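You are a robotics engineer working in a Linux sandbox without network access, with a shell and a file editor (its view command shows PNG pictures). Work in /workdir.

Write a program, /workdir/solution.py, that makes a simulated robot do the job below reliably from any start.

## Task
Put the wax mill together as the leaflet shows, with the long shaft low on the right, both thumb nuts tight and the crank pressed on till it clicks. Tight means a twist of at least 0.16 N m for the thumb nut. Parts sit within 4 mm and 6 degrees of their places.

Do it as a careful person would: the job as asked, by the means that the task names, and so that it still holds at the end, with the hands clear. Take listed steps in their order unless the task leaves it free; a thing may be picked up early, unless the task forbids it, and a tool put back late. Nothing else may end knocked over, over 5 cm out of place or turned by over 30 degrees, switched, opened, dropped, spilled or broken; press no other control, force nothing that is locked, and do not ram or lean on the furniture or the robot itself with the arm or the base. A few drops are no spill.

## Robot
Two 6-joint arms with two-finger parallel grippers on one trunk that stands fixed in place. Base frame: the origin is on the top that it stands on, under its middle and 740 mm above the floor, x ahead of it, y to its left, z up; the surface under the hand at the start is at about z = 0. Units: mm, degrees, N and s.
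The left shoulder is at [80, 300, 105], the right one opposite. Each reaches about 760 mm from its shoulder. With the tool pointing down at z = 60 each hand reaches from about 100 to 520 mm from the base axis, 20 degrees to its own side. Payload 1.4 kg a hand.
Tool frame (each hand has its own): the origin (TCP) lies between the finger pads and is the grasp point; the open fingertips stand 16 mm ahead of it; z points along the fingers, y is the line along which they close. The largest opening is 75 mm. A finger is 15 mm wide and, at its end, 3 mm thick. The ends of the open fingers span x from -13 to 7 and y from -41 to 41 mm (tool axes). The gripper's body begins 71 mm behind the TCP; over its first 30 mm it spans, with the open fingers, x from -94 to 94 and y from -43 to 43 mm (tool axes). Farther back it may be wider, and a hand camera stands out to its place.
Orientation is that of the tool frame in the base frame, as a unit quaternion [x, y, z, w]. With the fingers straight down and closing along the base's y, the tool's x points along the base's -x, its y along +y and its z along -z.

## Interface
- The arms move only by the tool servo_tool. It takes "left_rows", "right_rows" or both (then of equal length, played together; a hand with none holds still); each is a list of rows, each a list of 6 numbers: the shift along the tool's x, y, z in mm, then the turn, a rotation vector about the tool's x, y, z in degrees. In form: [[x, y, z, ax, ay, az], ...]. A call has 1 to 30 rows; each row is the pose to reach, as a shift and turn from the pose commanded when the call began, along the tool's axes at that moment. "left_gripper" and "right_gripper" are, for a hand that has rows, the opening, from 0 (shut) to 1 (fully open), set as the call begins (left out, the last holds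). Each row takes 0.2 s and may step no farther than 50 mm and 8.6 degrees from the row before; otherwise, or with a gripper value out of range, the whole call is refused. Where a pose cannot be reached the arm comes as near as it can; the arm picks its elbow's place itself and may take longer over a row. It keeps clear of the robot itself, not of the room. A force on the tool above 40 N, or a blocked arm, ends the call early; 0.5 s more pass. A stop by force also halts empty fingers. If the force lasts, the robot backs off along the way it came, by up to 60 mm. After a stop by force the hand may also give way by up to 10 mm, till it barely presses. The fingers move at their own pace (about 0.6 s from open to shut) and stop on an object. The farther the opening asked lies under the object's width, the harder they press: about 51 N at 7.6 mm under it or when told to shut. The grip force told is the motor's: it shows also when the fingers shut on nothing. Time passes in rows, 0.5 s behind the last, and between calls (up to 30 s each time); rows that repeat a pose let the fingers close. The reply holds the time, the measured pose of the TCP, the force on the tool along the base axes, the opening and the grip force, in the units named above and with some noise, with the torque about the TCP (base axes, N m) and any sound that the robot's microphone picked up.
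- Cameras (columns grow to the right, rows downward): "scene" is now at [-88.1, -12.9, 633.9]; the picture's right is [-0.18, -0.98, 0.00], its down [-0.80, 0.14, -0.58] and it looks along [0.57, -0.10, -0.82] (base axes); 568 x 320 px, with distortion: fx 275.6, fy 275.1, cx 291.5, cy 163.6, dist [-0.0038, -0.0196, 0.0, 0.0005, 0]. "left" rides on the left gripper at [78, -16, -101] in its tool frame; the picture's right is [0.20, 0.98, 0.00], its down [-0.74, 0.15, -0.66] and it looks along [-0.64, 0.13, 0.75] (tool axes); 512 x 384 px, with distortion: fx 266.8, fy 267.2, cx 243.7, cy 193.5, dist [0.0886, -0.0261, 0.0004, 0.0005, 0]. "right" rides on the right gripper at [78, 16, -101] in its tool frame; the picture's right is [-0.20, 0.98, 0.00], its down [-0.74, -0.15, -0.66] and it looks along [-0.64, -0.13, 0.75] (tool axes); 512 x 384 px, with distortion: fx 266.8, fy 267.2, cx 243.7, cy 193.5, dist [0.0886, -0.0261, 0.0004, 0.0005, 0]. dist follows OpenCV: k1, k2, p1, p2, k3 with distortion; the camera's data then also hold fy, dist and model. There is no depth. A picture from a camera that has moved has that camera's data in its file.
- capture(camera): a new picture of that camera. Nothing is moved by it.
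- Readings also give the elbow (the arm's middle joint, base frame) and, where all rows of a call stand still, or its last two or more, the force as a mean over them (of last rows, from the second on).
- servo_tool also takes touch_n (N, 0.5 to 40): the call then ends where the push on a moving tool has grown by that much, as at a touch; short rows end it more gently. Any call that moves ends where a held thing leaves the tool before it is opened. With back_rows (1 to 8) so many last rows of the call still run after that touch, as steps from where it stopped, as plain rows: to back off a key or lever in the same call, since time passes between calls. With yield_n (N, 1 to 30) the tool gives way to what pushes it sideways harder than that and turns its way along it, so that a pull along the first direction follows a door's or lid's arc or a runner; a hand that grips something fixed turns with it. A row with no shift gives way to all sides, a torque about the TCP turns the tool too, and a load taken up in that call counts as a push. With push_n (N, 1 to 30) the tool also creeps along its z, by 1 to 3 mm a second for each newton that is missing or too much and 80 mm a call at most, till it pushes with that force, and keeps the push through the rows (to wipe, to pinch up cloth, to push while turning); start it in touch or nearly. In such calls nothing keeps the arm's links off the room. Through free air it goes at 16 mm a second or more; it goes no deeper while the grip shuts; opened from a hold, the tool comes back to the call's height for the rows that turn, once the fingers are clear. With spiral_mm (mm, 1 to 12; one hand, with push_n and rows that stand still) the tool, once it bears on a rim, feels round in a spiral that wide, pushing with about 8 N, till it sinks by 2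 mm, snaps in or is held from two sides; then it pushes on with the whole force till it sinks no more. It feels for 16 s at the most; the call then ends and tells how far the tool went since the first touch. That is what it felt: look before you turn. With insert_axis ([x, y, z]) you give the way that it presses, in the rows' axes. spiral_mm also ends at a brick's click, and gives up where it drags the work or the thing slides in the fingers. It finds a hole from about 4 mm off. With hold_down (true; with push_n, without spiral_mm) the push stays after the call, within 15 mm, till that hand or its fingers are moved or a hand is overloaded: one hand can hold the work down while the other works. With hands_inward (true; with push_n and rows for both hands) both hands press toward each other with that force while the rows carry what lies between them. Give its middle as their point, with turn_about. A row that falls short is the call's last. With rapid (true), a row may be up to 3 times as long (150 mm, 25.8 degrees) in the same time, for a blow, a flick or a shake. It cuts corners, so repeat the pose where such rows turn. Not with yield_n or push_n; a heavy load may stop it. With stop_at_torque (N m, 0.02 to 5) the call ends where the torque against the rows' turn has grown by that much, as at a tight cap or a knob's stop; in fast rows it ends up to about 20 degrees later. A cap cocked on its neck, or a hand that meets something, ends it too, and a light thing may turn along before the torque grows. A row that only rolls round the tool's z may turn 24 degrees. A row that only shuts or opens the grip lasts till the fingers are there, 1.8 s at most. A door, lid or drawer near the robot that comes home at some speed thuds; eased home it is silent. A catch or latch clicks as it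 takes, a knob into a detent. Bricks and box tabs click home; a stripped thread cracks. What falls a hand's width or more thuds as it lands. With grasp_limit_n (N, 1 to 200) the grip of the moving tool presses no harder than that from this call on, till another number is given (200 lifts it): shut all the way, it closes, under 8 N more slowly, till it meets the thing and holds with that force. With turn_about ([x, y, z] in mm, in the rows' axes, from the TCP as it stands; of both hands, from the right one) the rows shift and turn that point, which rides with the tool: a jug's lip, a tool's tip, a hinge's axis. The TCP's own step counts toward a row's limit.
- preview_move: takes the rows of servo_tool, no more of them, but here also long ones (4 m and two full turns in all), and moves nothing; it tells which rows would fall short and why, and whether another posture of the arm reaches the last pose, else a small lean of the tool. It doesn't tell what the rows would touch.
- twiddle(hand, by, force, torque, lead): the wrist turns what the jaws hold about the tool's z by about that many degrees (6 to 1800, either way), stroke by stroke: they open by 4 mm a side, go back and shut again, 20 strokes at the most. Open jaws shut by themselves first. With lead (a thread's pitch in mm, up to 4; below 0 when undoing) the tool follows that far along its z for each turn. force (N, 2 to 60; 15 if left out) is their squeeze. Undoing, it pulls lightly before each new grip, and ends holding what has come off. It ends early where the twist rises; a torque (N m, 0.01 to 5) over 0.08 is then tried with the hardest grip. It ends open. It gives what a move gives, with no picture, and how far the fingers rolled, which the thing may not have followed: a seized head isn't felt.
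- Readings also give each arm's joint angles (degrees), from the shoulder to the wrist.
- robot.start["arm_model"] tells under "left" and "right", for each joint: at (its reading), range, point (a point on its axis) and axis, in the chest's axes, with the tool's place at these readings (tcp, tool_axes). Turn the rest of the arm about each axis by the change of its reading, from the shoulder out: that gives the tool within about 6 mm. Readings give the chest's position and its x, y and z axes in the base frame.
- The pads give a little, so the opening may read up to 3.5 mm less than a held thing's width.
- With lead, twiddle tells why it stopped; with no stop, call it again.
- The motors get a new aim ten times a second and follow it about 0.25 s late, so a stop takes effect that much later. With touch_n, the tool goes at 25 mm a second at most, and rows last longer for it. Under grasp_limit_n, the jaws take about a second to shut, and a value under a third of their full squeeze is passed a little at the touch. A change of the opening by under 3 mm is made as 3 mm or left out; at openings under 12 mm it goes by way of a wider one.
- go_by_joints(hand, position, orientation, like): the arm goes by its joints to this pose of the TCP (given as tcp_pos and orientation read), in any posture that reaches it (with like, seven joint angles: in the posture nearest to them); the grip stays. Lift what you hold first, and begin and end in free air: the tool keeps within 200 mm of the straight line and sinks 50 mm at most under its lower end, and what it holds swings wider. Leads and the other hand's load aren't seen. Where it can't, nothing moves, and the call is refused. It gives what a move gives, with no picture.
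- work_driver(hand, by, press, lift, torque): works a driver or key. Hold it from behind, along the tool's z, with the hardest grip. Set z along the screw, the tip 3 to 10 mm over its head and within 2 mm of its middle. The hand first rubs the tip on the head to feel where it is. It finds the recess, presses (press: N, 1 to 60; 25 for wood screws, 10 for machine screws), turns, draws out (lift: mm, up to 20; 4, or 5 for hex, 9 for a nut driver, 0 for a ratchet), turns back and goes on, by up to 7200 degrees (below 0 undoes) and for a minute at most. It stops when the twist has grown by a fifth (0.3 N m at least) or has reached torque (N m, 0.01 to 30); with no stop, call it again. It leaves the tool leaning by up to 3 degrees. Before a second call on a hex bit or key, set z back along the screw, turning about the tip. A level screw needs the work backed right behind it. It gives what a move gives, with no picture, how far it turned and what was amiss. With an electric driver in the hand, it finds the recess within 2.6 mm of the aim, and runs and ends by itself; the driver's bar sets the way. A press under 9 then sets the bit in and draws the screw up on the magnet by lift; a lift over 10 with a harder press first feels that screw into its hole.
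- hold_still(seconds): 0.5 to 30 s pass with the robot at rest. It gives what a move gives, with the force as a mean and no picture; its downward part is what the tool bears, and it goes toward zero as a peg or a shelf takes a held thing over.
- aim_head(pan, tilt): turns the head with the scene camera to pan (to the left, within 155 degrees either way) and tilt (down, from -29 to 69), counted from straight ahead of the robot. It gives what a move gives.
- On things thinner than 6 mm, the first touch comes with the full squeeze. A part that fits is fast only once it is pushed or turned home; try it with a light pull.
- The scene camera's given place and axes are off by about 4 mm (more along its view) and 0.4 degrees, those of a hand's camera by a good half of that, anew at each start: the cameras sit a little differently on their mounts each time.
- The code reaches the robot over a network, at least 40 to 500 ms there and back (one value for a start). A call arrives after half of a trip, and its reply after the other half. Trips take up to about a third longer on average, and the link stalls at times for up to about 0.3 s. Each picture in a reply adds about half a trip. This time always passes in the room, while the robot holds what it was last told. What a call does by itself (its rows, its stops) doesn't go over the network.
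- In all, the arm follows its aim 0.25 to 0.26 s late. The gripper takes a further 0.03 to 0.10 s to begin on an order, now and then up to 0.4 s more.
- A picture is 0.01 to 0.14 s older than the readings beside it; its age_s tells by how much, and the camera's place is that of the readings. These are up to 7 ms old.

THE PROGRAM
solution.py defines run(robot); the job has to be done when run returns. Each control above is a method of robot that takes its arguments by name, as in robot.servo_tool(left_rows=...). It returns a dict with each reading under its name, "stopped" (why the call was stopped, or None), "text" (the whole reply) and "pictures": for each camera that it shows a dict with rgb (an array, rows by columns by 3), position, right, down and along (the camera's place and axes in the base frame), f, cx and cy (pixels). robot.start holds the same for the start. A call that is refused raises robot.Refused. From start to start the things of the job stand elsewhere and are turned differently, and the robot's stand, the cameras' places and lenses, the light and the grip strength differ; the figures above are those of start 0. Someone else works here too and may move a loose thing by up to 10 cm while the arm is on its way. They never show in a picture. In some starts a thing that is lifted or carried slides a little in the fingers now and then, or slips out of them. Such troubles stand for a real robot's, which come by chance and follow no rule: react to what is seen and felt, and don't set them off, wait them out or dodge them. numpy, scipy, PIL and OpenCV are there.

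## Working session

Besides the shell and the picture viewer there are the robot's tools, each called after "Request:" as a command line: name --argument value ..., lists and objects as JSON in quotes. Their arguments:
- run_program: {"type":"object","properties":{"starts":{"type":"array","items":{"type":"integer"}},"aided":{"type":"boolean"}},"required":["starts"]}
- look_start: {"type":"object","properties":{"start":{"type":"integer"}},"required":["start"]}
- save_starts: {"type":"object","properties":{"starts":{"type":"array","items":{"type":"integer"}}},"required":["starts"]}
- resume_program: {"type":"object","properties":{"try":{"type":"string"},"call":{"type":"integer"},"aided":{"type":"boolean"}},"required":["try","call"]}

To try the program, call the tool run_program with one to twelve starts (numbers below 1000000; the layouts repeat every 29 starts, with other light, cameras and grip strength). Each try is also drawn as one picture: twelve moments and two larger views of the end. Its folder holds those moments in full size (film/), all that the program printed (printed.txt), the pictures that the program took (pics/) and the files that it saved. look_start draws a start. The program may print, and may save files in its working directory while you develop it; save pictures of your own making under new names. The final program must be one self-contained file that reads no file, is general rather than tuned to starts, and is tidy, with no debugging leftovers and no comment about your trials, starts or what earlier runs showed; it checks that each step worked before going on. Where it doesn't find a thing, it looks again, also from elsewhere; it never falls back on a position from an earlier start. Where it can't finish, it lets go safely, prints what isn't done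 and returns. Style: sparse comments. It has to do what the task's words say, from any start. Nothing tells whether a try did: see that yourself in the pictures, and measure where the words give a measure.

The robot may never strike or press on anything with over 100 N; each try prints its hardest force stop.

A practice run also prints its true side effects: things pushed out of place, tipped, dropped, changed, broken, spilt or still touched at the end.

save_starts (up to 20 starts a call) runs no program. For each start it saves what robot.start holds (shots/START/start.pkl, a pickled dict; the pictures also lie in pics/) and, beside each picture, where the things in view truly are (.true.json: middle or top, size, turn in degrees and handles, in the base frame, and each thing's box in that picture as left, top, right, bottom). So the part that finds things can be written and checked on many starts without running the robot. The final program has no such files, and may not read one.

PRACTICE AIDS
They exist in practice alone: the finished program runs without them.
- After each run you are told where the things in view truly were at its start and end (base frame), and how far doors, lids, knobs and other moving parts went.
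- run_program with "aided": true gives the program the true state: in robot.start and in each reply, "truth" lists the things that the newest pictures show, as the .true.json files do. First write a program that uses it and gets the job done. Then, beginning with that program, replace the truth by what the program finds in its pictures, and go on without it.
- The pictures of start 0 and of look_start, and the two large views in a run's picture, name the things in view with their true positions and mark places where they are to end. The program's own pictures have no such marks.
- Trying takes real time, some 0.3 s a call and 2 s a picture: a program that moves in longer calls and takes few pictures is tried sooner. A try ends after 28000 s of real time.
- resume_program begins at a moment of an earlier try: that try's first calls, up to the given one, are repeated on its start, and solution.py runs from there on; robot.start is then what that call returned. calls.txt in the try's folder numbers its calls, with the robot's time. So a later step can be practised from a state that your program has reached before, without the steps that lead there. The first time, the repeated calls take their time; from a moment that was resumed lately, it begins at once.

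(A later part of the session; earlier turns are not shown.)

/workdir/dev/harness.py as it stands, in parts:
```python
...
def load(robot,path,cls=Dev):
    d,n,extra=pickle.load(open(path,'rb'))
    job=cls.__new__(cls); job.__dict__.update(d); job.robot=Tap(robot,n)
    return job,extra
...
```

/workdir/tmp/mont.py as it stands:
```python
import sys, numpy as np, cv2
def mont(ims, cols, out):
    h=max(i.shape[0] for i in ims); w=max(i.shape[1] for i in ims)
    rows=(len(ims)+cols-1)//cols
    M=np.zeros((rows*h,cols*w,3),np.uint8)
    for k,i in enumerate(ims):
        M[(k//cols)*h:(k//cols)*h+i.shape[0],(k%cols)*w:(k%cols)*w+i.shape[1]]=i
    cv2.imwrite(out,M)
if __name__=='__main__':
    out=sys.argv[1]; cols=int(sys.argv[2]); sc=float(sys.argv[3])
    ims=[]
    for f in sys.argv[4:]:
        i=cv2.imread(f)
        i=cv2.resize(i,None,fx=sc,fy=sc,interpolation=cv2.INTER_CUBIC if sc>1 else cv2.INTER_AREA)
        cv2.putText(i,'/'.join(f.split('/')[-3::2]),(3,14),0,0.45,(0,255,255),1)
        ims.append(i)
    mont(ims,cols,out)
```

View /workdir/tmp/a.png

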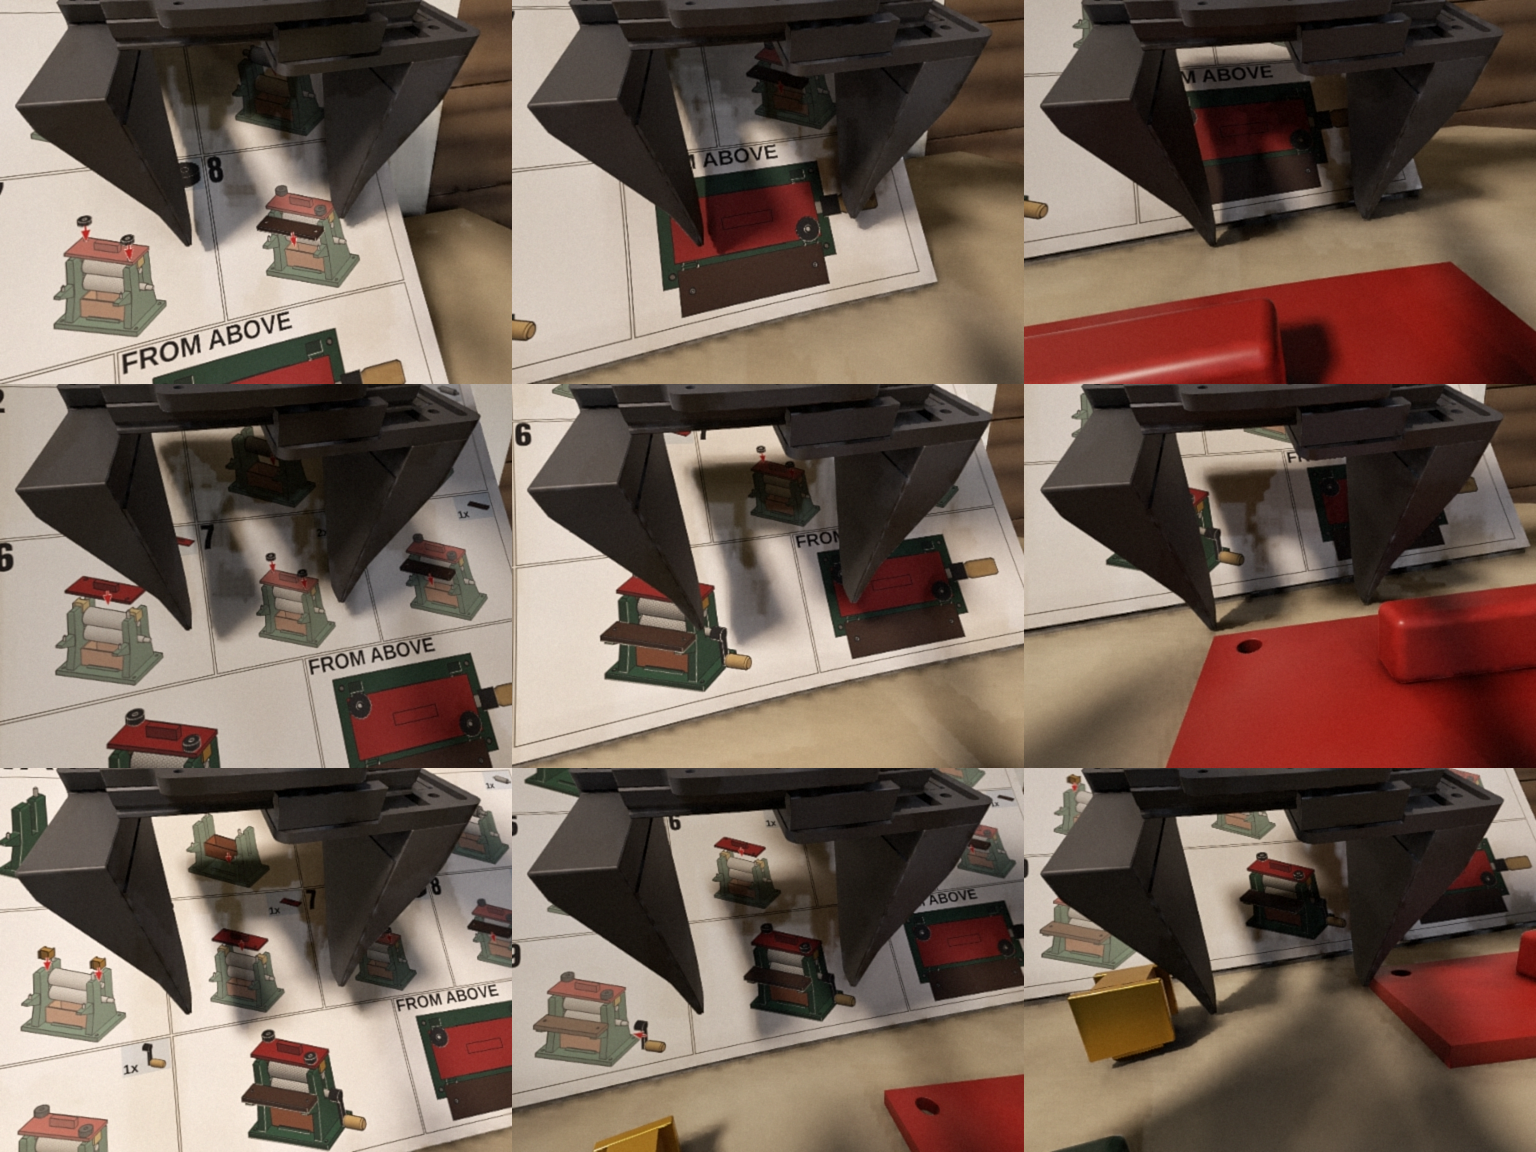

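```bash
cd /workdir; cat > tmp/t10.py <<'E'
import cv2,numpy as np
from mont import mont
def crop(n,x,y,h,sc):
    im=np.ascontiguousarray(cv2.imread('runs/003_start2/pics/%03d_right.png'%n)[::-1,::-1])
    M=np.float32([[sc,0,-sc*(x-h)],[0,sc,-sc*(y-h)]])
    return cv2.warpAffine((255*(im/255)**.6).astype(np.uint8),M,(int(2*h*sc),int(2*h*sc)),flags=cv2.INTER_LANCZOS4)
ims=[crop(14,400,205,100,3.5),crop(12,430,320,100,3.5),crop(5,280,230,100,3.5),crop(22,110,250,70,5)]
mont(ims,2,'tmp/a.png')
E
./py tmp/t10.py
```

```text
(no output)
```

View /workdir/tmp/a.png

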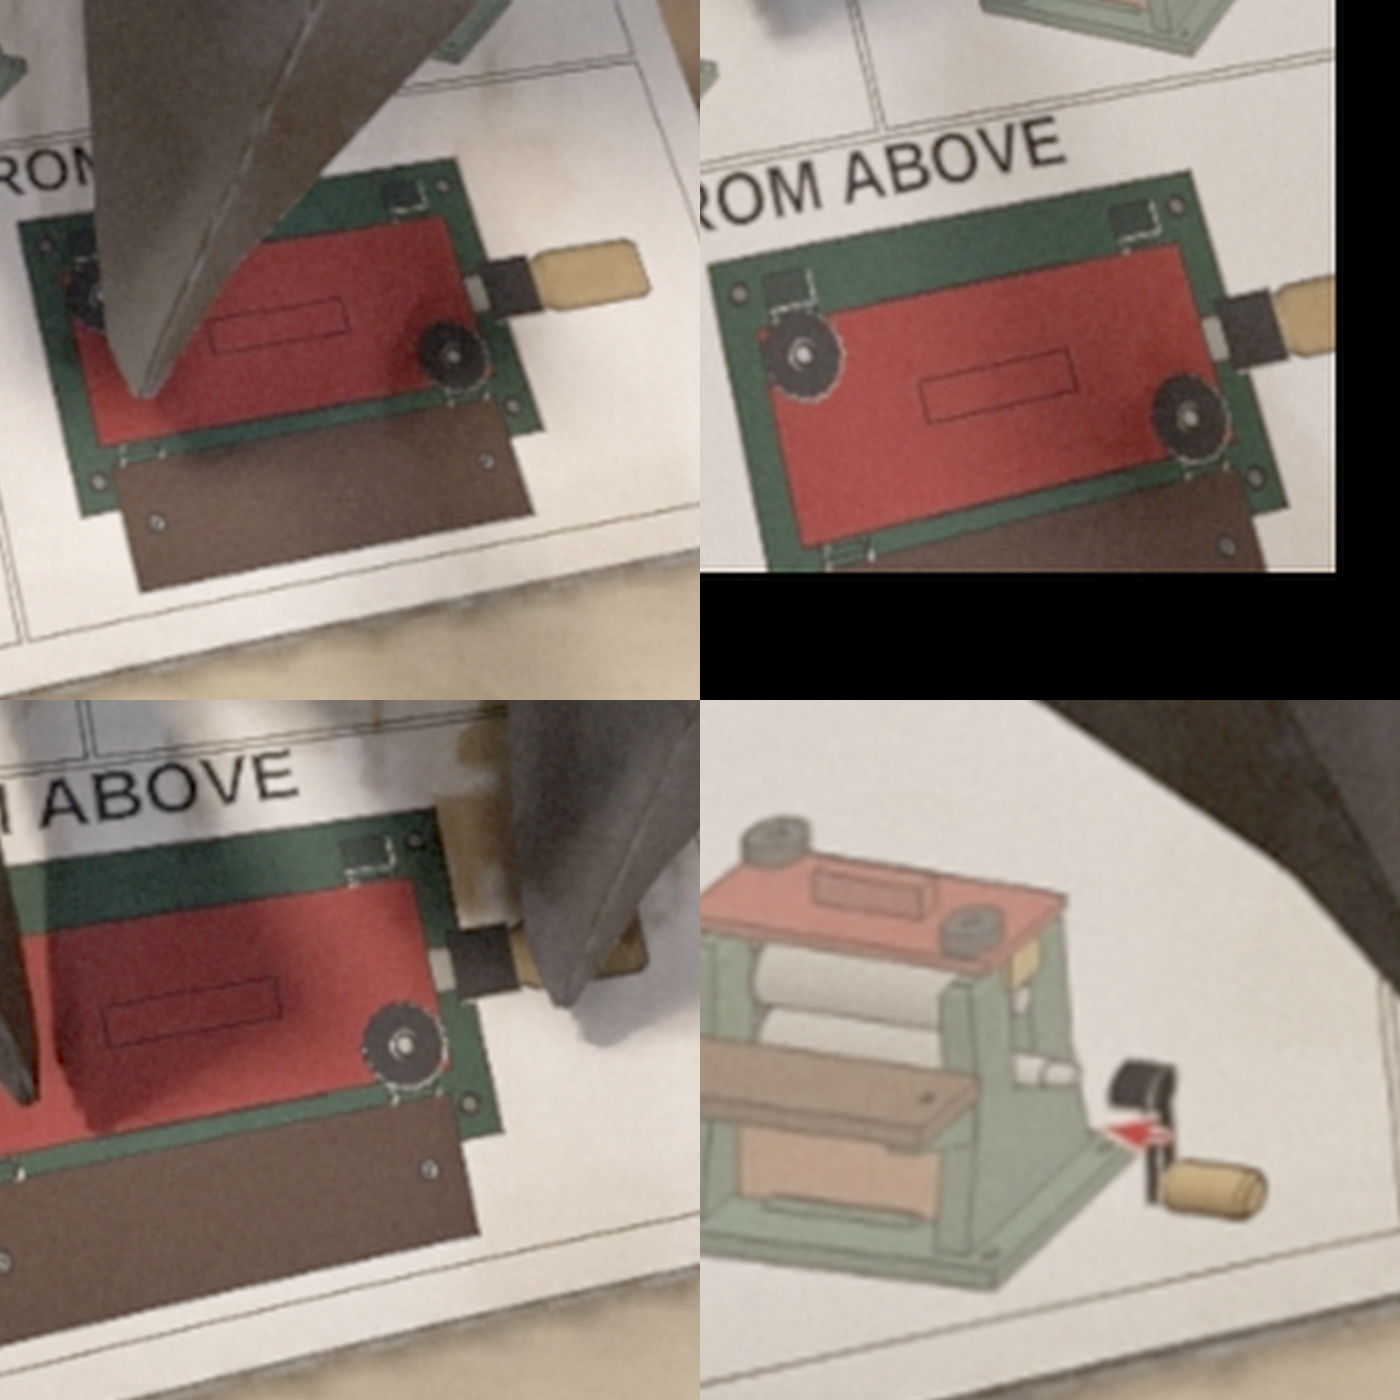

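```bash
cd /workdir; cat > tmp/t10.py <<'E'
import pickle,glob,sys
from viz import *
for run,rng in (('015_start13',range(96,135)),('015_start16',range(90,175))):
  for f in sorted(glob.glob('runs/%s/ov/*.pkl'%run)):
    n=int(f[-8:-4])
    if n in rng:
        d=pickle.load(open(f,'rb')); tr=d['truth']; tr=tr['things'] if isinstance(tr,dict) else tr
        print(run[-2:],n,[(t['name'][:6],t['centre'],t['yaw'],t['tilt']) for t in tr if t['name'][:4] in('long','mill')])
E
./py tmp/t10.py; grep -n "STEP\|TROUBLE\|crank on\|held crank" runs/015_start16/log.txt | head -20; tail -25 runs/015_start13/printed.txt
```

```text
13 99 [('long s', [348.0, -65.0, 90.0], 75.0, 90), ('mill c', [197.0, -222.0, 13.0], -6.0, 90)]
13 102 [('long s', [348.0, -65.0, 90.0], 75.0, 90), ('mill c', [197.0, -222.0, 13.0], -6.0, 90)]
13 104 [('long s', [348.0, -65.0, 90.0], 75.0, 90), ('mill c', [197.0, -222.0, 13.0], -6.0, 90)]
13 108 [('long s', [348.0, -65.0, 90.0], 75.0, 90), ('mill c', [198.0, -222.0, 44.0], -7.0, 90)]
13 110 [('long s', [348.0, -65.0, 90.0], 75.0, 90), ('mill c', [375.0, -224.0, 98.0], -1.0, 90)]
13 112 [('long s', [348.0, -65.0, 90.0], 75.0, 90), ('mill c', [376.0, -225.0, 96.0], 0.0, 90)]
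13 114 [('long s', [348.0, -65.0, 90.0], 75.0, 90), ('mill c', [377.0, -202.0, 95.0], 0.0, 90)]
13 116 [('long s', [348.0, -65.0, 90.0], 75.0, 90), ('mill c', [376.0, -201.0, 95.0], -1.0, 90)]
13 119 [('long s', [348.0, -64.0, 90.0], -180.0, 90), ('mill c', [376.0, -183.0, 95.0], 0.0, 89)]
13 121 [('long s', [348.0, -64.0, 90.0], 0.0, 90), ('mill c', [376.0, -183.0, 95.0], 0.0, 89)]
13 123 [('long s', [348.0, -64.0, 90.0], 0.0, 90), ('mill c', [376.0, -182.0, 95.0], 0.0, 89)]
13 125 [('long s', [348.0, -64.0, 90.0], 0.0, 90), ('mill c', [376.0, -182.0, 96.0], 0.0, 88)]
13 127 [('long s', [348.0, -64.0, 90.0], -178.0, 90), ('mill c', [376.0, -182.0, 96.0], 1.0, 89)]
13 133 [('long s', [348.0, -64.0, 90.0], 90.0, 90), ('mill c', [380.0, -170.0, 19.0], -83.0, 90)]
16 90 [('mill c', [195.0, -363.0, 13.0], 8.0, 90)]
16 94 [('mill c', [196.0, -364.0, 41.0], 8.0, 90)]
16 96 [('long s', [298.0, -114.0, 90.0], 96.0, 90), ('mill c', [318.0, -277.0, 105.0], 0.0, 90)]
16 98 [('long s', [298.0, -114.0, 90.0], 96.0, 90), ('mill c', [322.0, -276.0, 104.0], -1.0, 90)]
16 100 [('long s', [298.0, -114.0, 90.0], 96.0, 90), ('mill c', [322.0, -250.0, 105.0], -1.0, 89)]
16 102 [('long s', [298.0, -114.0, 90.0], 96.0, 90), ('mill c', [323.0, -251.0, 104.0], -1.0, 89)]
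16 106 [('long s', [298.0, -114.0, 90.0], -90.0, 90), ('mill c', [323.0, -238.0, 106.0], 0.0, 88)]
16 111 [('long s', [298.0, -114.0, 90.0], 89.0, 90), ('mill c', [276.0, -217.0, 13.0], -39.0, 90)]
16 113 [('long s', [298.0, -114.0, 90.0], 89.0, 90), ('mill c', [276.0, -217.0, 13.0], -39.0, 90)]
16 116 [('long s', [298.0, -114.0, 90.0], 89.0, 90), ('mill c', [276.0, -217.0, 13.0], -39.0, 90)]
16 118 [('long s', [298.0, -114.0, 90.0], 89.0, 90), ('mill c', [276.0, -217.0, 13.0], -39.0, 90)]
16 120 [('long s', [298.0, -114.0, 90.0], 89.0, 90), ('mill c', [276.0, -217.0, 13.0], -39.0, 90)]
16 122 [('long s', [298.0, -114.0, 90.0], 89.0, 90), ('mill c', [276.0, -217.0, 13.0], -39.0, 90)]
16 124 [('long s', [298.0, -114.0, 90.0], 89.0, 90), ('mill c', [276.0, -217.0, 13.0], -39.0, 90)]
16 126 [('long s', [298.0, -114.0, 90.0], 89.0, 90), ('mill c', [276.0, -217.0, 13.0], -39.0, 90)]
16 128 [('long s', [298.0, -114.0, 90.0], 89.0, 90), ('mill c', [276.0, -217.0, 13.0], -39.0, 90)]
16 130 [('long s', [298.0, -114.0, 90.0], 89.0, 90), ('mill c', [276.0, -217.0, 13.0], -39.0, 90)]
16 133 [('long s', [298.0, -114.0, 90.0], 89.0, 90), ('mill c', [276.0, -217.0, 13.0], -39.0, 90)]
16 135 [('long s', [298.0, -114.0, 90.0], 89.0, 90), ('mill c', [276.0, -217.0, 13.0], -39.0, 90)]
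16 138 [('long s', [298.0, -114.0, 90.0], 89.0, 90), ('mill c', [276.0, -217.0, 13.0], -39.0, 90)]
16 140 [('long s', [298.0, -114.0, 90.0], 89.0, 90), ('mill c', [276.0, -217.0, 13.0], -39.0, 90)]
16 143 [('long s', [298.0, -114.0, 90.0], 89.0, 90), ('mill c', [276.0, -217.0, 13.0], -39.0, 90)]
16 145 [('long s', [298.0, -114.0, 90.0], 89.0, 90), ('mill c', [276.0, -217.0, 13.0], -39.0, 90)]
16 147 [('long s', [298.0, -114.0, 90.0], 89.0, 90), ('mill c', [276.0, -217.0, 13.0], -39.0, 90)]
16 149 [('long s', [298.0, -114.0, 90.0], 89.0, 90), ('mill c', [276.0, -217.0, 13.0], -39.0, 90)]
16 151 [('long s', [298.0, -114.0, 90.0], 89.0, 90), ('mill c', [276.0, -217.0, 13.0], -39.0, 90)]
16 153 [('long s', [298.0, -114.0, 90.0], 89.0, 90), ('mill c', [276.0, -217.0, 13.0], -39.0, 90)]
16 155 [('long s', [298.0, -114.0, 90.0], 89.0, 90), ('mill c', [276.0, -217.0, 13.0], -39.0, 90)]
16 157 [('long s', [298.0, -114.0, 90.0], 89.0, 90), ('mill c', [276.0, -217.0, 13.0], -39.0, 90)]
16 159 [('long s', [298.0, -114.0, 90.0], 89.0, 90), ('mill c', [276.0, -217.0, 13.0], -39.0, 90)]
16 161 [('long s', [298.0, -114.0, 90.0], 89.0, 90), ('mill c', [276.0, -217.0, 13.0], -39.0, 90)]
16 164 [('long s', [298.0, -114.0, 90.0], 89.0, 90), ('mill c', [276.0, -217.0, 13.0], -39.0, 90)]
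16 167 [('long s', [298.0, -114.0, 90.0], 89.0, 90), ('mill c', [276.0, -217.0, 13.0], -39.0, 90)]
16 170 [('long s', [298.0, -114.0, 90.0], 89.0, 90), ('mill c', [276.0, -217.0, 13.0], -39.0, 90)]
16 173 [('long s', [298.0, -114.0, 90.0], 89.0, 90), ('mill c', [276.0, -217.0, 13.0], -39.0, 90)]
34:[36 80s] STEP ('board', 1)
66:[61 122s] STEP ('long', 1)
94:[86 158s] STEP ('crank', 1)
100:[94 170s] held crank at [-137.4 -231.3   41.6] miss [-0.   0.   8.7] TRUE [-102. -264.   41.] yaw 8.0 tilt 90 err [-0.4 -0.2  0.3]
104:[96 173s] held crank at [  -5.  -138.2   91.4] miss [ 0.1 -0.   0.4] TRUE [  20. -177.  105.] yaw 0.0 tilt 90 err [ 1.1  1.3 -0.2]
107:[98 175s] held crank at [  -0.5 -138.2   89.9] miss [ 0.4 -0.   0.2] TRUE [  24. -176.  104.] yaw -1.0 tilt 90 err [ 1.2  0.2 -0.5]
110:[100 177s] held crank at [   0.  -111.3   90.1] miss [-0.1  0.  -0.2] TRUE [  24. -150.  105.] yaw -1.0 tilt 89 err [ 1.4  1.1 -0.7]
113:[102 179s] held crank at [   0.1 -113.4   89.9] miss [ 0.1  0.  -0.2] TRUE [  25. -151.  104.] yaw -1.0 tilt 89 err [ 0.5 -0.1 -0.1]
117:[106 183s] held crank at [   0.3 -100.3   91. ] miss [-1.4  0.  -0.2] TRUE [  25. -138.  106.] yaw 0.0 tilt 88 err [ 0.8  0.4 -0.2]
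118:[106 183s] crank on, short 6.8 F [-2.4 -4.4 -2.7] clicks 0
121:[111 190s] TROUBLE the crank is not on the shaft ['fit', 'press_home']
123:[140 260s] TROUBLE the crank was not found ['fit', 'choose']
138:[170 328s] TROUBLE no grasp was found for the crank ['fetch', 'pick', 'plan', 'plan']
139:[170 328s] TROUBLE no grasp was found for the crank ['fetch', 'pick', 'plan', 'plan']
140:[170 328s] TROUBLE no grasp was found for the crank ['fetch', 'pick', 'plan', 'plan']
153:[228 485s] TROUBLE the crank was not found ['fit', 'choose']
154:[255 552s] TROUBLE the crank was not found ['fit', 'choose']
155:[284 634s] TROUBLE the crank was not found ['fit', 'choose']
mode handle
[46 99s] missing ['nut']
[119 204s] crank on, short 0.4 F [-3.3 -1.4 -1.7] clicks 0
[121 206s] handle push 7 short 1.3 F [-1.7 -6.8 -0.6]
[123 208s] handle push 11 short 1.0 F [-2.1 -7.2 -1.2]
[125 210s] handle push 15 short 1.2 F [-0.5 -8.9  0.1]
[127 211s] handle push 19 short 1.0 F [ -3.  -14.6   1.3]
[133 220s] TROUBLE the crank is not on the shaft ['fit', 'press_home']
[164 297s] TROUBLE the crank was not found ['fit', 'choose']
[226 456s] TROUBLE the crank was not found ['fit', 'choose']
[258 536s] TROUBLE the crank was not found ['fit', 'choose']
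[290 615s] TROUBLE the crank was not found ['fit', 'choose']
[350 765s] TROUBLE the crank was not found ['fit', 'choose']
[382 843s] TROUBLE the crank was not found ['fit', 'choose']
[414 921s] TROUBLE the crank was not found ['fit', 'choose']
[414 921s] GAVE UP ('crank', 1)
[415 925s] end
```

```bash
cd /workdir; cat tmp/dry.py dev/fake.py dev/layout.py tmp/dryall.sh; cat tmp/t.py | head -40
```

```text
from layout import *
import os; os.makedirs('/workdir/tmp/dry',exist_ok=True); os.chdir('/workdir/tmp/dry')
from harness import *
import harness
class Fake:
    class Refused(Exception): pass
    def __init__(s,n):
        s.start=pickle.load(open(f'/workdir/shots/{n}/start.pkl','rb')); s.st=dict(s.start,stopped=None,text=''); s.w=0; s.strokes=0; s.truth=None
        s.T={h:pose(s.st[h+'_tcp_pos'],Rotation.from_quat(s.st[h+'_orientation']).as_matrix()) for h in HANDS}
    def servo_tool(s,**k):
        s.st=dict(s.st,stopped=None,text=''); s.st['time_s']+=.8
        for h in HANDS:
            if h+'_rows' in k:
                R=[np.eye(4)]+[twist(np.array(r)) for r in k[h+'_rows']]
                for a,b in zip(R,R[1:]):
                    d=untwist(inv(a)@b); assert norm(d[:3])<=50 and norm(d[3:])<=8.6
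                s.T[h]=s.T[h]@R[-1]; s.st['time_s']+=.2*len(k[h+'_rows'])
                s.st[h+'_tcp_pos']=s.T[h][:3,3]; s.st[h+'_orientation']=Rotation.from_matrix(s.T[h][:3,:3]).as_quat()
            if h+'_gripper' in k: s.st[h+'_opening']=k[h+'_gripper']*75 or s.w
        if 'stop_at_torque' in k:
            s.strokes+=1
            if s.strokes%3==0: s.st['stopped']='torque'; s.st['text']='stopped torque'
        return s.st
    def __getattr__(s,n): return lambda **k:s.st
def dry(base):
  class Dry(base):
    verbose=False
    def shot(s,e,p): return None
    def match(s,*a): return dict(share=0)
    def checkpoint(s,*a,**k): pass
    def scan(s,v): pass
    def observe(s,*a): return True
    def track(s,v,t,*a):
        if t.placed and not t.hand: t.T=s.frame.T@seat(t.kind,s.side)
        return True
    def confirm(s,*a): pass
    def caught(s,t): return True
    def close_on(s,arm,thing,turn,grasp): s.robot.robot.w=grasp.width; return super().close_on(arm,thing,turn,grasp)
    def poke(s,*a):
        s.robot.robot.w=0; r=super().poke(*a); s.clicks+=1; return r
    def search(s,kind):
        if not s.things:
            for k,T in things_of(n): s.lay(Thing(k,T),T,1,1)
            for a in s.arms: s.park(a)
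        if kind in s.missing(): T=flat(420+45*len(s.of_kind(kind)),-520 if kind=='nut' else 450); s.lay(Thing(kind,T),T,1,1); print('made up',kind)
  return Dry
if __name__=='__main__':
  for n in eval(sys.argv[1]):
    if os.path.exists('log.txt'): os.remove('log.txt')
    t0=time.time(); print('start',n); main(Fake(n),cls=dry(Dev)); print('%.0f s'%(time.time()-t0))
import sys,pickle; sys.path.insert(0,'/workdir/dev')
from kin import *
class Fake:
    class Refused(Exception): pass
    def __init__(s,n):
        s.start=pickle.load(open(f'/workdir/shots/{n}/start.pkl','rb')); s.st=dict(s.start)
        s.arm={h:Arm(s.start,h) for h in('left','right')}
        s.T={h:pose(Rot.from_quat(s.st[h+'_orientation']).as_matrix(),s.st[h+'_tcp_pos']) for h in s.arm}
    def servo_tool(s,**k):
        s.st=dict(s.st)
        for h in s.arm:
            if h+'_rows' in k:
                r=np.array(k[h+'_rows'][-1]); s.T[h]=s.T[h]@pose(rotv(np.radians(r[3:])),r[:3])
                q,m=s.arm[h].ik(s.T[h]); s.st[h+'_joint angles']=list(np.insert(q,2,0).round(1)); s.st[h+'_tcp_pos']=s.T[h][:3,3]; s.st[h+'_orientation']=Rot.from_matrix(s.T[h][:3,:3]).as_quat()
        return s.st
    def capture(s,camera): return s.st
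    def __getattr__(s,n): return lambda **k:s.st
if __name__=='__main__':
    import os; sys.path.insert(0,'/workdir'); os.chdir('/workdir/tmp'); import solution; solution.run(Fake(int(sys.argv[1])))
from viz import *
import glob
def things_of(n):
    seen={}
    for f in sorted(glob.glob(f'/workdir/shots/{n}/pics/*.true.json')):
        for t in json.load(open(f))['things']: seen[(t['name'],tuple(t['centre']))]=t
    out=[truth_pose(t) for t in seen.values()]
    s=[T for k,T in out if k=='short']; l=[T for k,T in out if k=='long']
    c=s[0][:2,3]-[45,0] if s else l[0][:2,3]+[45,0]
    return out+[('cradle',flat(*c)),('frame',flat(c[0]+35,c[1]-290))]
class Still:
    class Refused(Exception): pass
    def __init__(s,n): s.start=pickle.load(open(f'/workdir/shots/{n}/start.pkl','rb'))
for n in $@; do ./py tmp/dry.py "[$n]" | grep -v "torque\|made up\|poke crank"; grep "plan.*hop\|plan board\|plan crank\|poked" tmp/dry/log.txt | cut -d' ' -f3- | awk 'NR%2==0 || /hop|poked/' | cut -c1-150; done
from layout import *
from h_plan import *
order=[('trough',1),('long',1),('short',1),('block',1),('block',-1),('bridge',1),('nut',1),('nut',-1),('board',1),('crank',1)]
only=sys.argv[2].split(',') if len(sys.argv)>2 else None
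for n in eval(sys.argv[1]):
    W=Planner(Still(n))
    for k,T in things_of(n): W.lay(Thing(k,T),T,1,1)
    for a in W.arms: a.read=forward(a.base,a.parked)[0]
    F=W.of_kind('frame')[0].T
    from k_job import seat
    for k,side in order:
        c=[t for t in W.of_kind(k) if not t.fitted]
        if not c: t=Thing(k,None); W.lay(t,F@seat(k,side),1,1); t.fitted=True; continue
        t=max(c,key=lambda t:side*t.T[1,3]); s='%d (%d,%d) %-6s %4d %4d %4d: '%(n,*F[:2,3],k,*t.T[:2,3],yaw_of(t.T)); t0=time.time()
        for rep in range(3*(not only or k in only)):
            try: p=W.plan(t,side)
            except Trouble as e: s+=' FAIL'; break
            g=p.grasp.T; tool=p.approach.way@g; pad=apply(g,8*EZ)
            s+=' %s w%d pad(%d,%d) pitch%d room %d/%d crowd %.1f/%.1f'%(p.arm.hand[0],p.grasp.width,*np.round(pad[:2]),round(np.degrees(np.arcsin(-g[2,0]))),backward(p.arm.base,p.picked@g)[1],backward(p.arm.base,tool)[1].min(),W.pick_cost(p.arm,t,p.picked,p.grasp),W.put_cost(p.arm,t,p.approach,p.grasp))
            t.T=p.approach.way[-1]
            if p.approach.frame: s+=' c%.1f'%p.approach.cost; break
            s+=' via %d,%d |'%tuple(t.T[:2,3])
        t.T=F@seat(k,side); t.fitted=True
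        if not only or k in only: print(s,'%.1fs'%(time.time()-t0),flush=True)
```

```bash
cd /workdir; for r in 2 11 7; do echo == $r; grep "stroke\|creep\|pull rise\|strip" runs/015_start$r/log.txt | sed 's/ None//' | cut -c1-230 | awk 'NR<=3 || NR%2==0 || /creep|stop|strip/' | head -46; done
```

```text
== 2
[262 371s] pull rise 1.7 F [  0.1  -4.2 -15.2] miss [ 0.  -1.3  7.1]
[267 382s] stroke 0 h 187.1 angle 100 M 0.092 F [-2.2 -0.8  0.5] g 13.0
[271 392s] stroke 1 h 186.7 angle 100 M 0.105 F [-3.1 -1.1 -0.5] g 13.9
[275 402s] stroke 2 h 186.4 angle 100 M 0.066 F [ 0.8 -1.  -0.1] g 12.3
[283 421s] stroke 4 h 185.6 angle 100 M 0.097 F [-3.5 -0.7 -0.6] g 14.2
[291 441s] stroke 6 h 185.0 angle 100 M 0.1 F [-3.6  0.3  0.3] g 12.4
[299 461s] stroke 8 h 184.3 angle 100 M 0.072 F [-2.7 -2.8 -0.9] g 14.5
[307 480s] stroke 10 h 183.7 angle 100 M 0.11 F [-3.8 -0.8 -0.1] g 12.5
[315 499s] stroke 12 h 183.0 angle 100 M 0.108 F [-3.1 -0.8  0. ] g 11.6
[323 518s] stroke 14 h 182.3 angle 100 M 0.072 F [ 1.6 -3.6  0.1] g 12.3
[331 538s] stroke 16 h 181.6 angle 100 M 0.086 F [-1.3 -2.5  0.1] g 11.3
[339 559s] stroke 18 h 181.0 angle 99 M 0.242 F [-2.  -0.7 -0.1] g 14.6
[347 582s] stroke 20 h 180.5 angle 99 M 0.25 F [ 1.7 -2.8  0.1] g 13.6
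[355 604s] stroke 22 h 180.5 angle 99 M 0.213 F [-2.7  0.2  0.6] g 14.5
[363 627s] stroke 24 h 180.5 angle 99 M 0.205 F [-2.1  0.1  1.4] g 13.6
[371 648s] stroke 26 h 180.5 angle 99 M 0.27 F [-4.4 -1.1 -1.1] g 12.9
[379 670s] stroke 28 h 180.5 angle 99 M 0.245 F [-2.1 -2.  -0.8] g 12.5
[388 690s] stroke 30 h 180.5 angle 14 M -0.308 F [-1.3  1.5  0.7] g 50.7 stopped in row 3 (left hand): the torque grew by the amount asked; the commanded pose is now the measured one
[389 691s] stop at stroke 30 h 180.5 angle 14 M -0.308 -0.089
[391 693s] creep from 14 2/0.8:0.29 4/2.1:0.57
[441 776s] stroke 0 h 187.2 angle 100 M 0.139 F [-3.5  1.3 -0.4] g 11.9
[449 795s] stroke 2 h 186.5 angle 100 M 0.137 F [-5.1  0.6 -0.6] g 12.5
[457 815s] stroke 4 h 185.8 angle 100 M 0.127 F [-4.1  1.4  0.3] g 11.7
[465 834s] stroke 6 h 185.0 angle 100 M 0.106 F [-3.5  1.4 -0.2] g 12.0
[473 853s] stroke 8 h 184.3 angle 100 M 0.117 F [-3.  -0.3 -5.4] g 14.4
[481 873s] stroke 10 h 183.6 angle 100 M 0.029 F [ 1.4 -2.1  0. ] g 12.2
[489 892s] stroke 12 h 182.9 angle 100 M 0.129 F [-3.7  0.   0.4] g 13.2
[497 912s] stroke 14 h 182.2 angle 100 M 0.144 F [-5.5 -0.4 -1.4] g 14.0
[505 931s] stroke 16 h 181.5 angle 101 M 0.076 F [-5.5 -0.5 -1. ] g 12.8
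[513 952s] stroke 18 h 180.9 angle 100 M 0.095 F [-0.1 -1.8 -0.9] g 13.5
[521 975s] stroke 20 h 180.5 angle 100 M 0.228 F [-4.7  2.3  0.4] g 12.5
[529 999s] stroke 22 h 180.4 angle 100 M 0.165 F [-4.1 -0.2  0.8] g 8.7
[537 1022s] stroke 24 h 180.4 angle 100 M 0.174 F [-4.1 -0.3  0.1] g 12.2
[545 1047s] stroke 26 h 180.4 angle 100 M 0.178 F [-3.3  1.  -1.1] g 11.4
[553 1072s] stroke 28 h 180.3 angle 99 M 0.073 F [-0.2  0.8  2. ] g 11.7
[562 1093s] stroke 30 h 180.3 angle 11 M -0.302 F [-0.4  4.1 -0.1] g 49.0 stopped in row 3 (left hand): the torque grew by the amount asked; the commanded pose is now the measured one
[563 1094s] stop at stroke 30 h 180.3 angle 11 M -0.302 -0.238
[565 1097s] creep from 11 2/0.3:0.20 4/2.2:0.33
[579 1125s] stroke 1 h 180.4 angle 100 M 0.046 F [-2.1 -1.1 -1.1] g 12.5
[587 1145s] stroke 3 h 180.4 angle 20 M -0.089 F [-1.4  1.4 -0.6] g 16.2 stopped in row 4 (left hand): the torque grew by the amount asked; the commanded pose is now the measured one
[588 1146s] stop at stroke 3 h 180.4 angle 20 M -0.089 -0.092
== 11
[288 489s] pull rise 1.4 F [ -2.1  -3.4 -16. ] miss [-0.1 -0.7  7.1]
[293 501s] stroke 0 h 187.4 angle 100 M 0.068 F [-4.1 -3.2 -3.2] g 14.5
[297 512s] stroke 1 h 187.0 angle 100 M 0.074 F [ 1.2 -1.3  0.7] g 15.0
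[301 522s] stroke 2 h 186.7 angle 100 M 0.084 F [-1.8 -2.8  0.3] g 15.3
[309 543s] stroke 4 h 186.0 angle 100 M 0.07 F [-3.4 -2.2 -0.9] g 14.2
[317 564s] stroke 6 h 185.4 angle 100 M 0.086 F [-3.3 -4.8 -0.5] g 14.0
[325 586s] stroke 8 h 184.7 angle 100 M 0.064 F [-2.2 -3.5 -0.4] g 15.3
[333 607s] stroke 10 h 184.0 angle 100 M 0.06 F [-3.7 -3.2  0.1] g 12.2
[341 628s] stroke 12 h 183.4 angle 100 M 0.066 F [-2.6 -2.6 -0.3] g 10.7
[349 650s] stroke 14 h 182.7 angle 100 M 0.071 F [-2.2 -3.  -0.2] g 12.6
[357 671s] stroke 16 h 182.1 angle 100 M 0.073 F [-1.8 -2.7  0. ] g 14.6
[365 694s] stroke 18 h 181.4 angle 99 M 0.188 F [-3.1 -0.2  0.9] g 16.2
[373 718s] stroke 20 h 181.0 angle 99 M 0.166 F [-1.7 -1.3  0.8] g 15.5
[381 743s] stroke 22 h 181.0 angle 99 M 0.078 F [-3.4  0.7 -0.5] g 16.1
[389 767s] stroke 24 h 181.0 angle 99 M 0.139 F [-2.  -1.   0.2] g 15.4
[397 792s] stroke 26 h 180.9 angle 99 M 0.164 F [-2.3 -0.9 -1. ] g 15.7
[405 816s] stroke 28 h 181.0 angle 99 M 0.177 F [-3.4 -0.9 -0.8] g 16.0
[414 838s] stroke 30 h 180.9 angle 3 M -0.111 F [-1.2  1.6 -1.2] g 53.2 stopped in row 2 (left hand): the torque grew by the amount asked; the commanded pose is now the measured one
[415 839s] stop at stroke 30 h 180.9 angle 3 M -0.111 -0.041
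[417 842s] creep from 3 2/1.0:0.28 4/2.3:0.38
== 7
[188 310s] pull rise 1.2 F [ -3.1  -3.3 -13.5] miss [ 0.2 -0.5  7.6]
[193 322s] stroke 0 h 187.5 angle 100 M 0.134 F [-3.8 -2.4 -0.8] g 11.4
[197 332s] stroke 1 h 187.3 angle 100 M 0.149 F [-4.2 -1.7 -0.3] g 14.2
[201 342s] stroke 2 h 187.0 angle 100 M 0.018 F [ 2.7 -0.6  0.8] g 13.4
[209 363s] stroke 4 h 186.3 angle 100 M 0.106 F [-4.  -2.  -0.9] g 14.2
[217 384s] stroke 6 h 185.5 angle 99 M 0.095 F [-3.2 -0.6  0.9] g 11.0
[225 405s] stroke 8 h 184.8 angle 100 M 0.111 F [-4.5 -1.9 -1.4] g 13.8
[233 426s] stroke 10 h 184.0 angle 99 M 0.084 F [-2.8 -1.1 -0.3] g 13.4
[241 446s] stroke 12 h 183.3 angle 100 M 0.085 F [-3.1 -1.6 -0.6] g 13.4
[249 467s] stroke 14 h 182.6 angle 99 M 0.097 F [-3.2 -0.7 -2.4] g 13.6
[257 487s] stroke 16 h 181.8 angle 100 M 0.135 F [-2.4 -1.9 -0.3] g 12.4
[261 498s] stroke 17 h 181.5 angle 94 M -0.098 F [1.4 0.2 2. ] g 13.9 stopped in row 13 (left hand): the torque grew by the amount asked; the commanded pose is now the measured one
[262 499s] stop at stroke 17 h 181.5 angle 94 M -0.098 0.016
[268 508s] creep from 94 2/0.6:0.17 4/3.0:0.25 6/4.7:0.21 8/7.0:0.20 10/9.0:0.17 12/10.9:0.14
[272 516s] stroke 18 h 181.1 angle 5 M -0.093 F [-0.5  3.4 -0.2] g 12.5 stopped in row 3 (left hand): the torque grew by the amount asked; the commanded pose is now the measured one
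[273 518s] stop at stroke 18 h 181.1 angle 5 M -0.093 0.036
[279 527s] creep from 5 2/0.8:0.13 4/2.4:0.20 6/4.3:0.19 8/6.6:0.25 10/8.3:0.28 12/10.3:0.16
[422 820s] pull rise 7.3 F [-0.1  0.7 -1.7] miss [-1.  -2.4 11.2]
[439 849s] stroke 0 h 187.5 angle 100 M 0.053 F [ 2.4 -1.5  1.4] g 12.0
[447 870s] stroke 2 h 186.6 angle 100 M 0.113 F [-4.6  1.5 -0.5] g 13.9
[455 890s] stroke 4 h 185.9 angle 99 M 0.105 F [-2.   0.4 -0.3] g 14.3
[463 911s] stroke 6 h 185.2 angle 100 M 0.098 F [-6.1  2.  -2.6] g 13.2
[471 932s] stroke 8 h 184.5 angle 100 M 0.152 F [-5.7  1.3 -0.4] g 14.1
[479 952s] stroke 10 h 183.8 angle 100 M 0.114 F [-5.4  0.6 -2.2] g 14.7
[487 973s] stroke 12 h 183.1 angle 100 M 0.094 F [-5.9 -0.2 -1.7] g 12.7
[495 993s] stroke 14 h 182.4 angle 100 M 0.108 F [-1.5 -0.4  0.3] g 14.7
[503 1014s] stroke 16 h 181.6 angle 100 M 0.104 F [-4.6 -0.7 -1. ] g 13.0
[507 1025s] stroke 17 h 181.3 angle 86 M -0.069 F [ 1.3 -0.5  1.8] g 12.4 stopped in row 12 (left hand): the torque grew by the amount asked; the commanded pose is now the measured one
[508 1026s] stop at stroke 17 h 181.3 angle 86 M -0.069 -0.044
[514 1035s] creep from 86 2/0.6:0.19 4/2.7:0.21 6/4.3:0.16 8/6.9:0.21 10/8.7:0.18 12/11.0:0.22
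[522 1047s] creep from 97 2/1.1:0.27 4/3.5:0.27 6/5.4:0.24 8/7.3:0.23 10/9.6:0.23 12/11.1:0.45 14/13.0:0.36
[522 1047s] strip M 0.365
[555 1098s] creep from 2 2/0.9:0.21 4/2.4:0.39 6/3.9:0.63 8/5.4:0.63 10/7.2:0.66 12/9.3:0.58 14/11.3:0.66 16/13.5:0.49 18/15.5:0.46 20/17.8:0.52 22/20.0:0.37 24/21.6:0.25 26/24.3:0.30 28/26.5:0.20 30/28.6:0.15 32/30.3:0.28 34/31.8
[555 1098s] strip M 0.126
[588 1147s] creep from 1 2/1.0:0.22 4/2.3:0.37 6/4.0:0.46 8/5.3:0.62 10/6.7:0.68 12/9.1:0.64 14/11.2:0.61 16/13.0:0.56 18/15.7:0.59 20/17.6:0.47 22/19.7:0.44 24/21.9:0.36 26/24.0:0.30 28/26.3:0.20 30/28.6:0.16 32/30.3:0.29 34/31.9
[588 1147s] strip M 0.162
```

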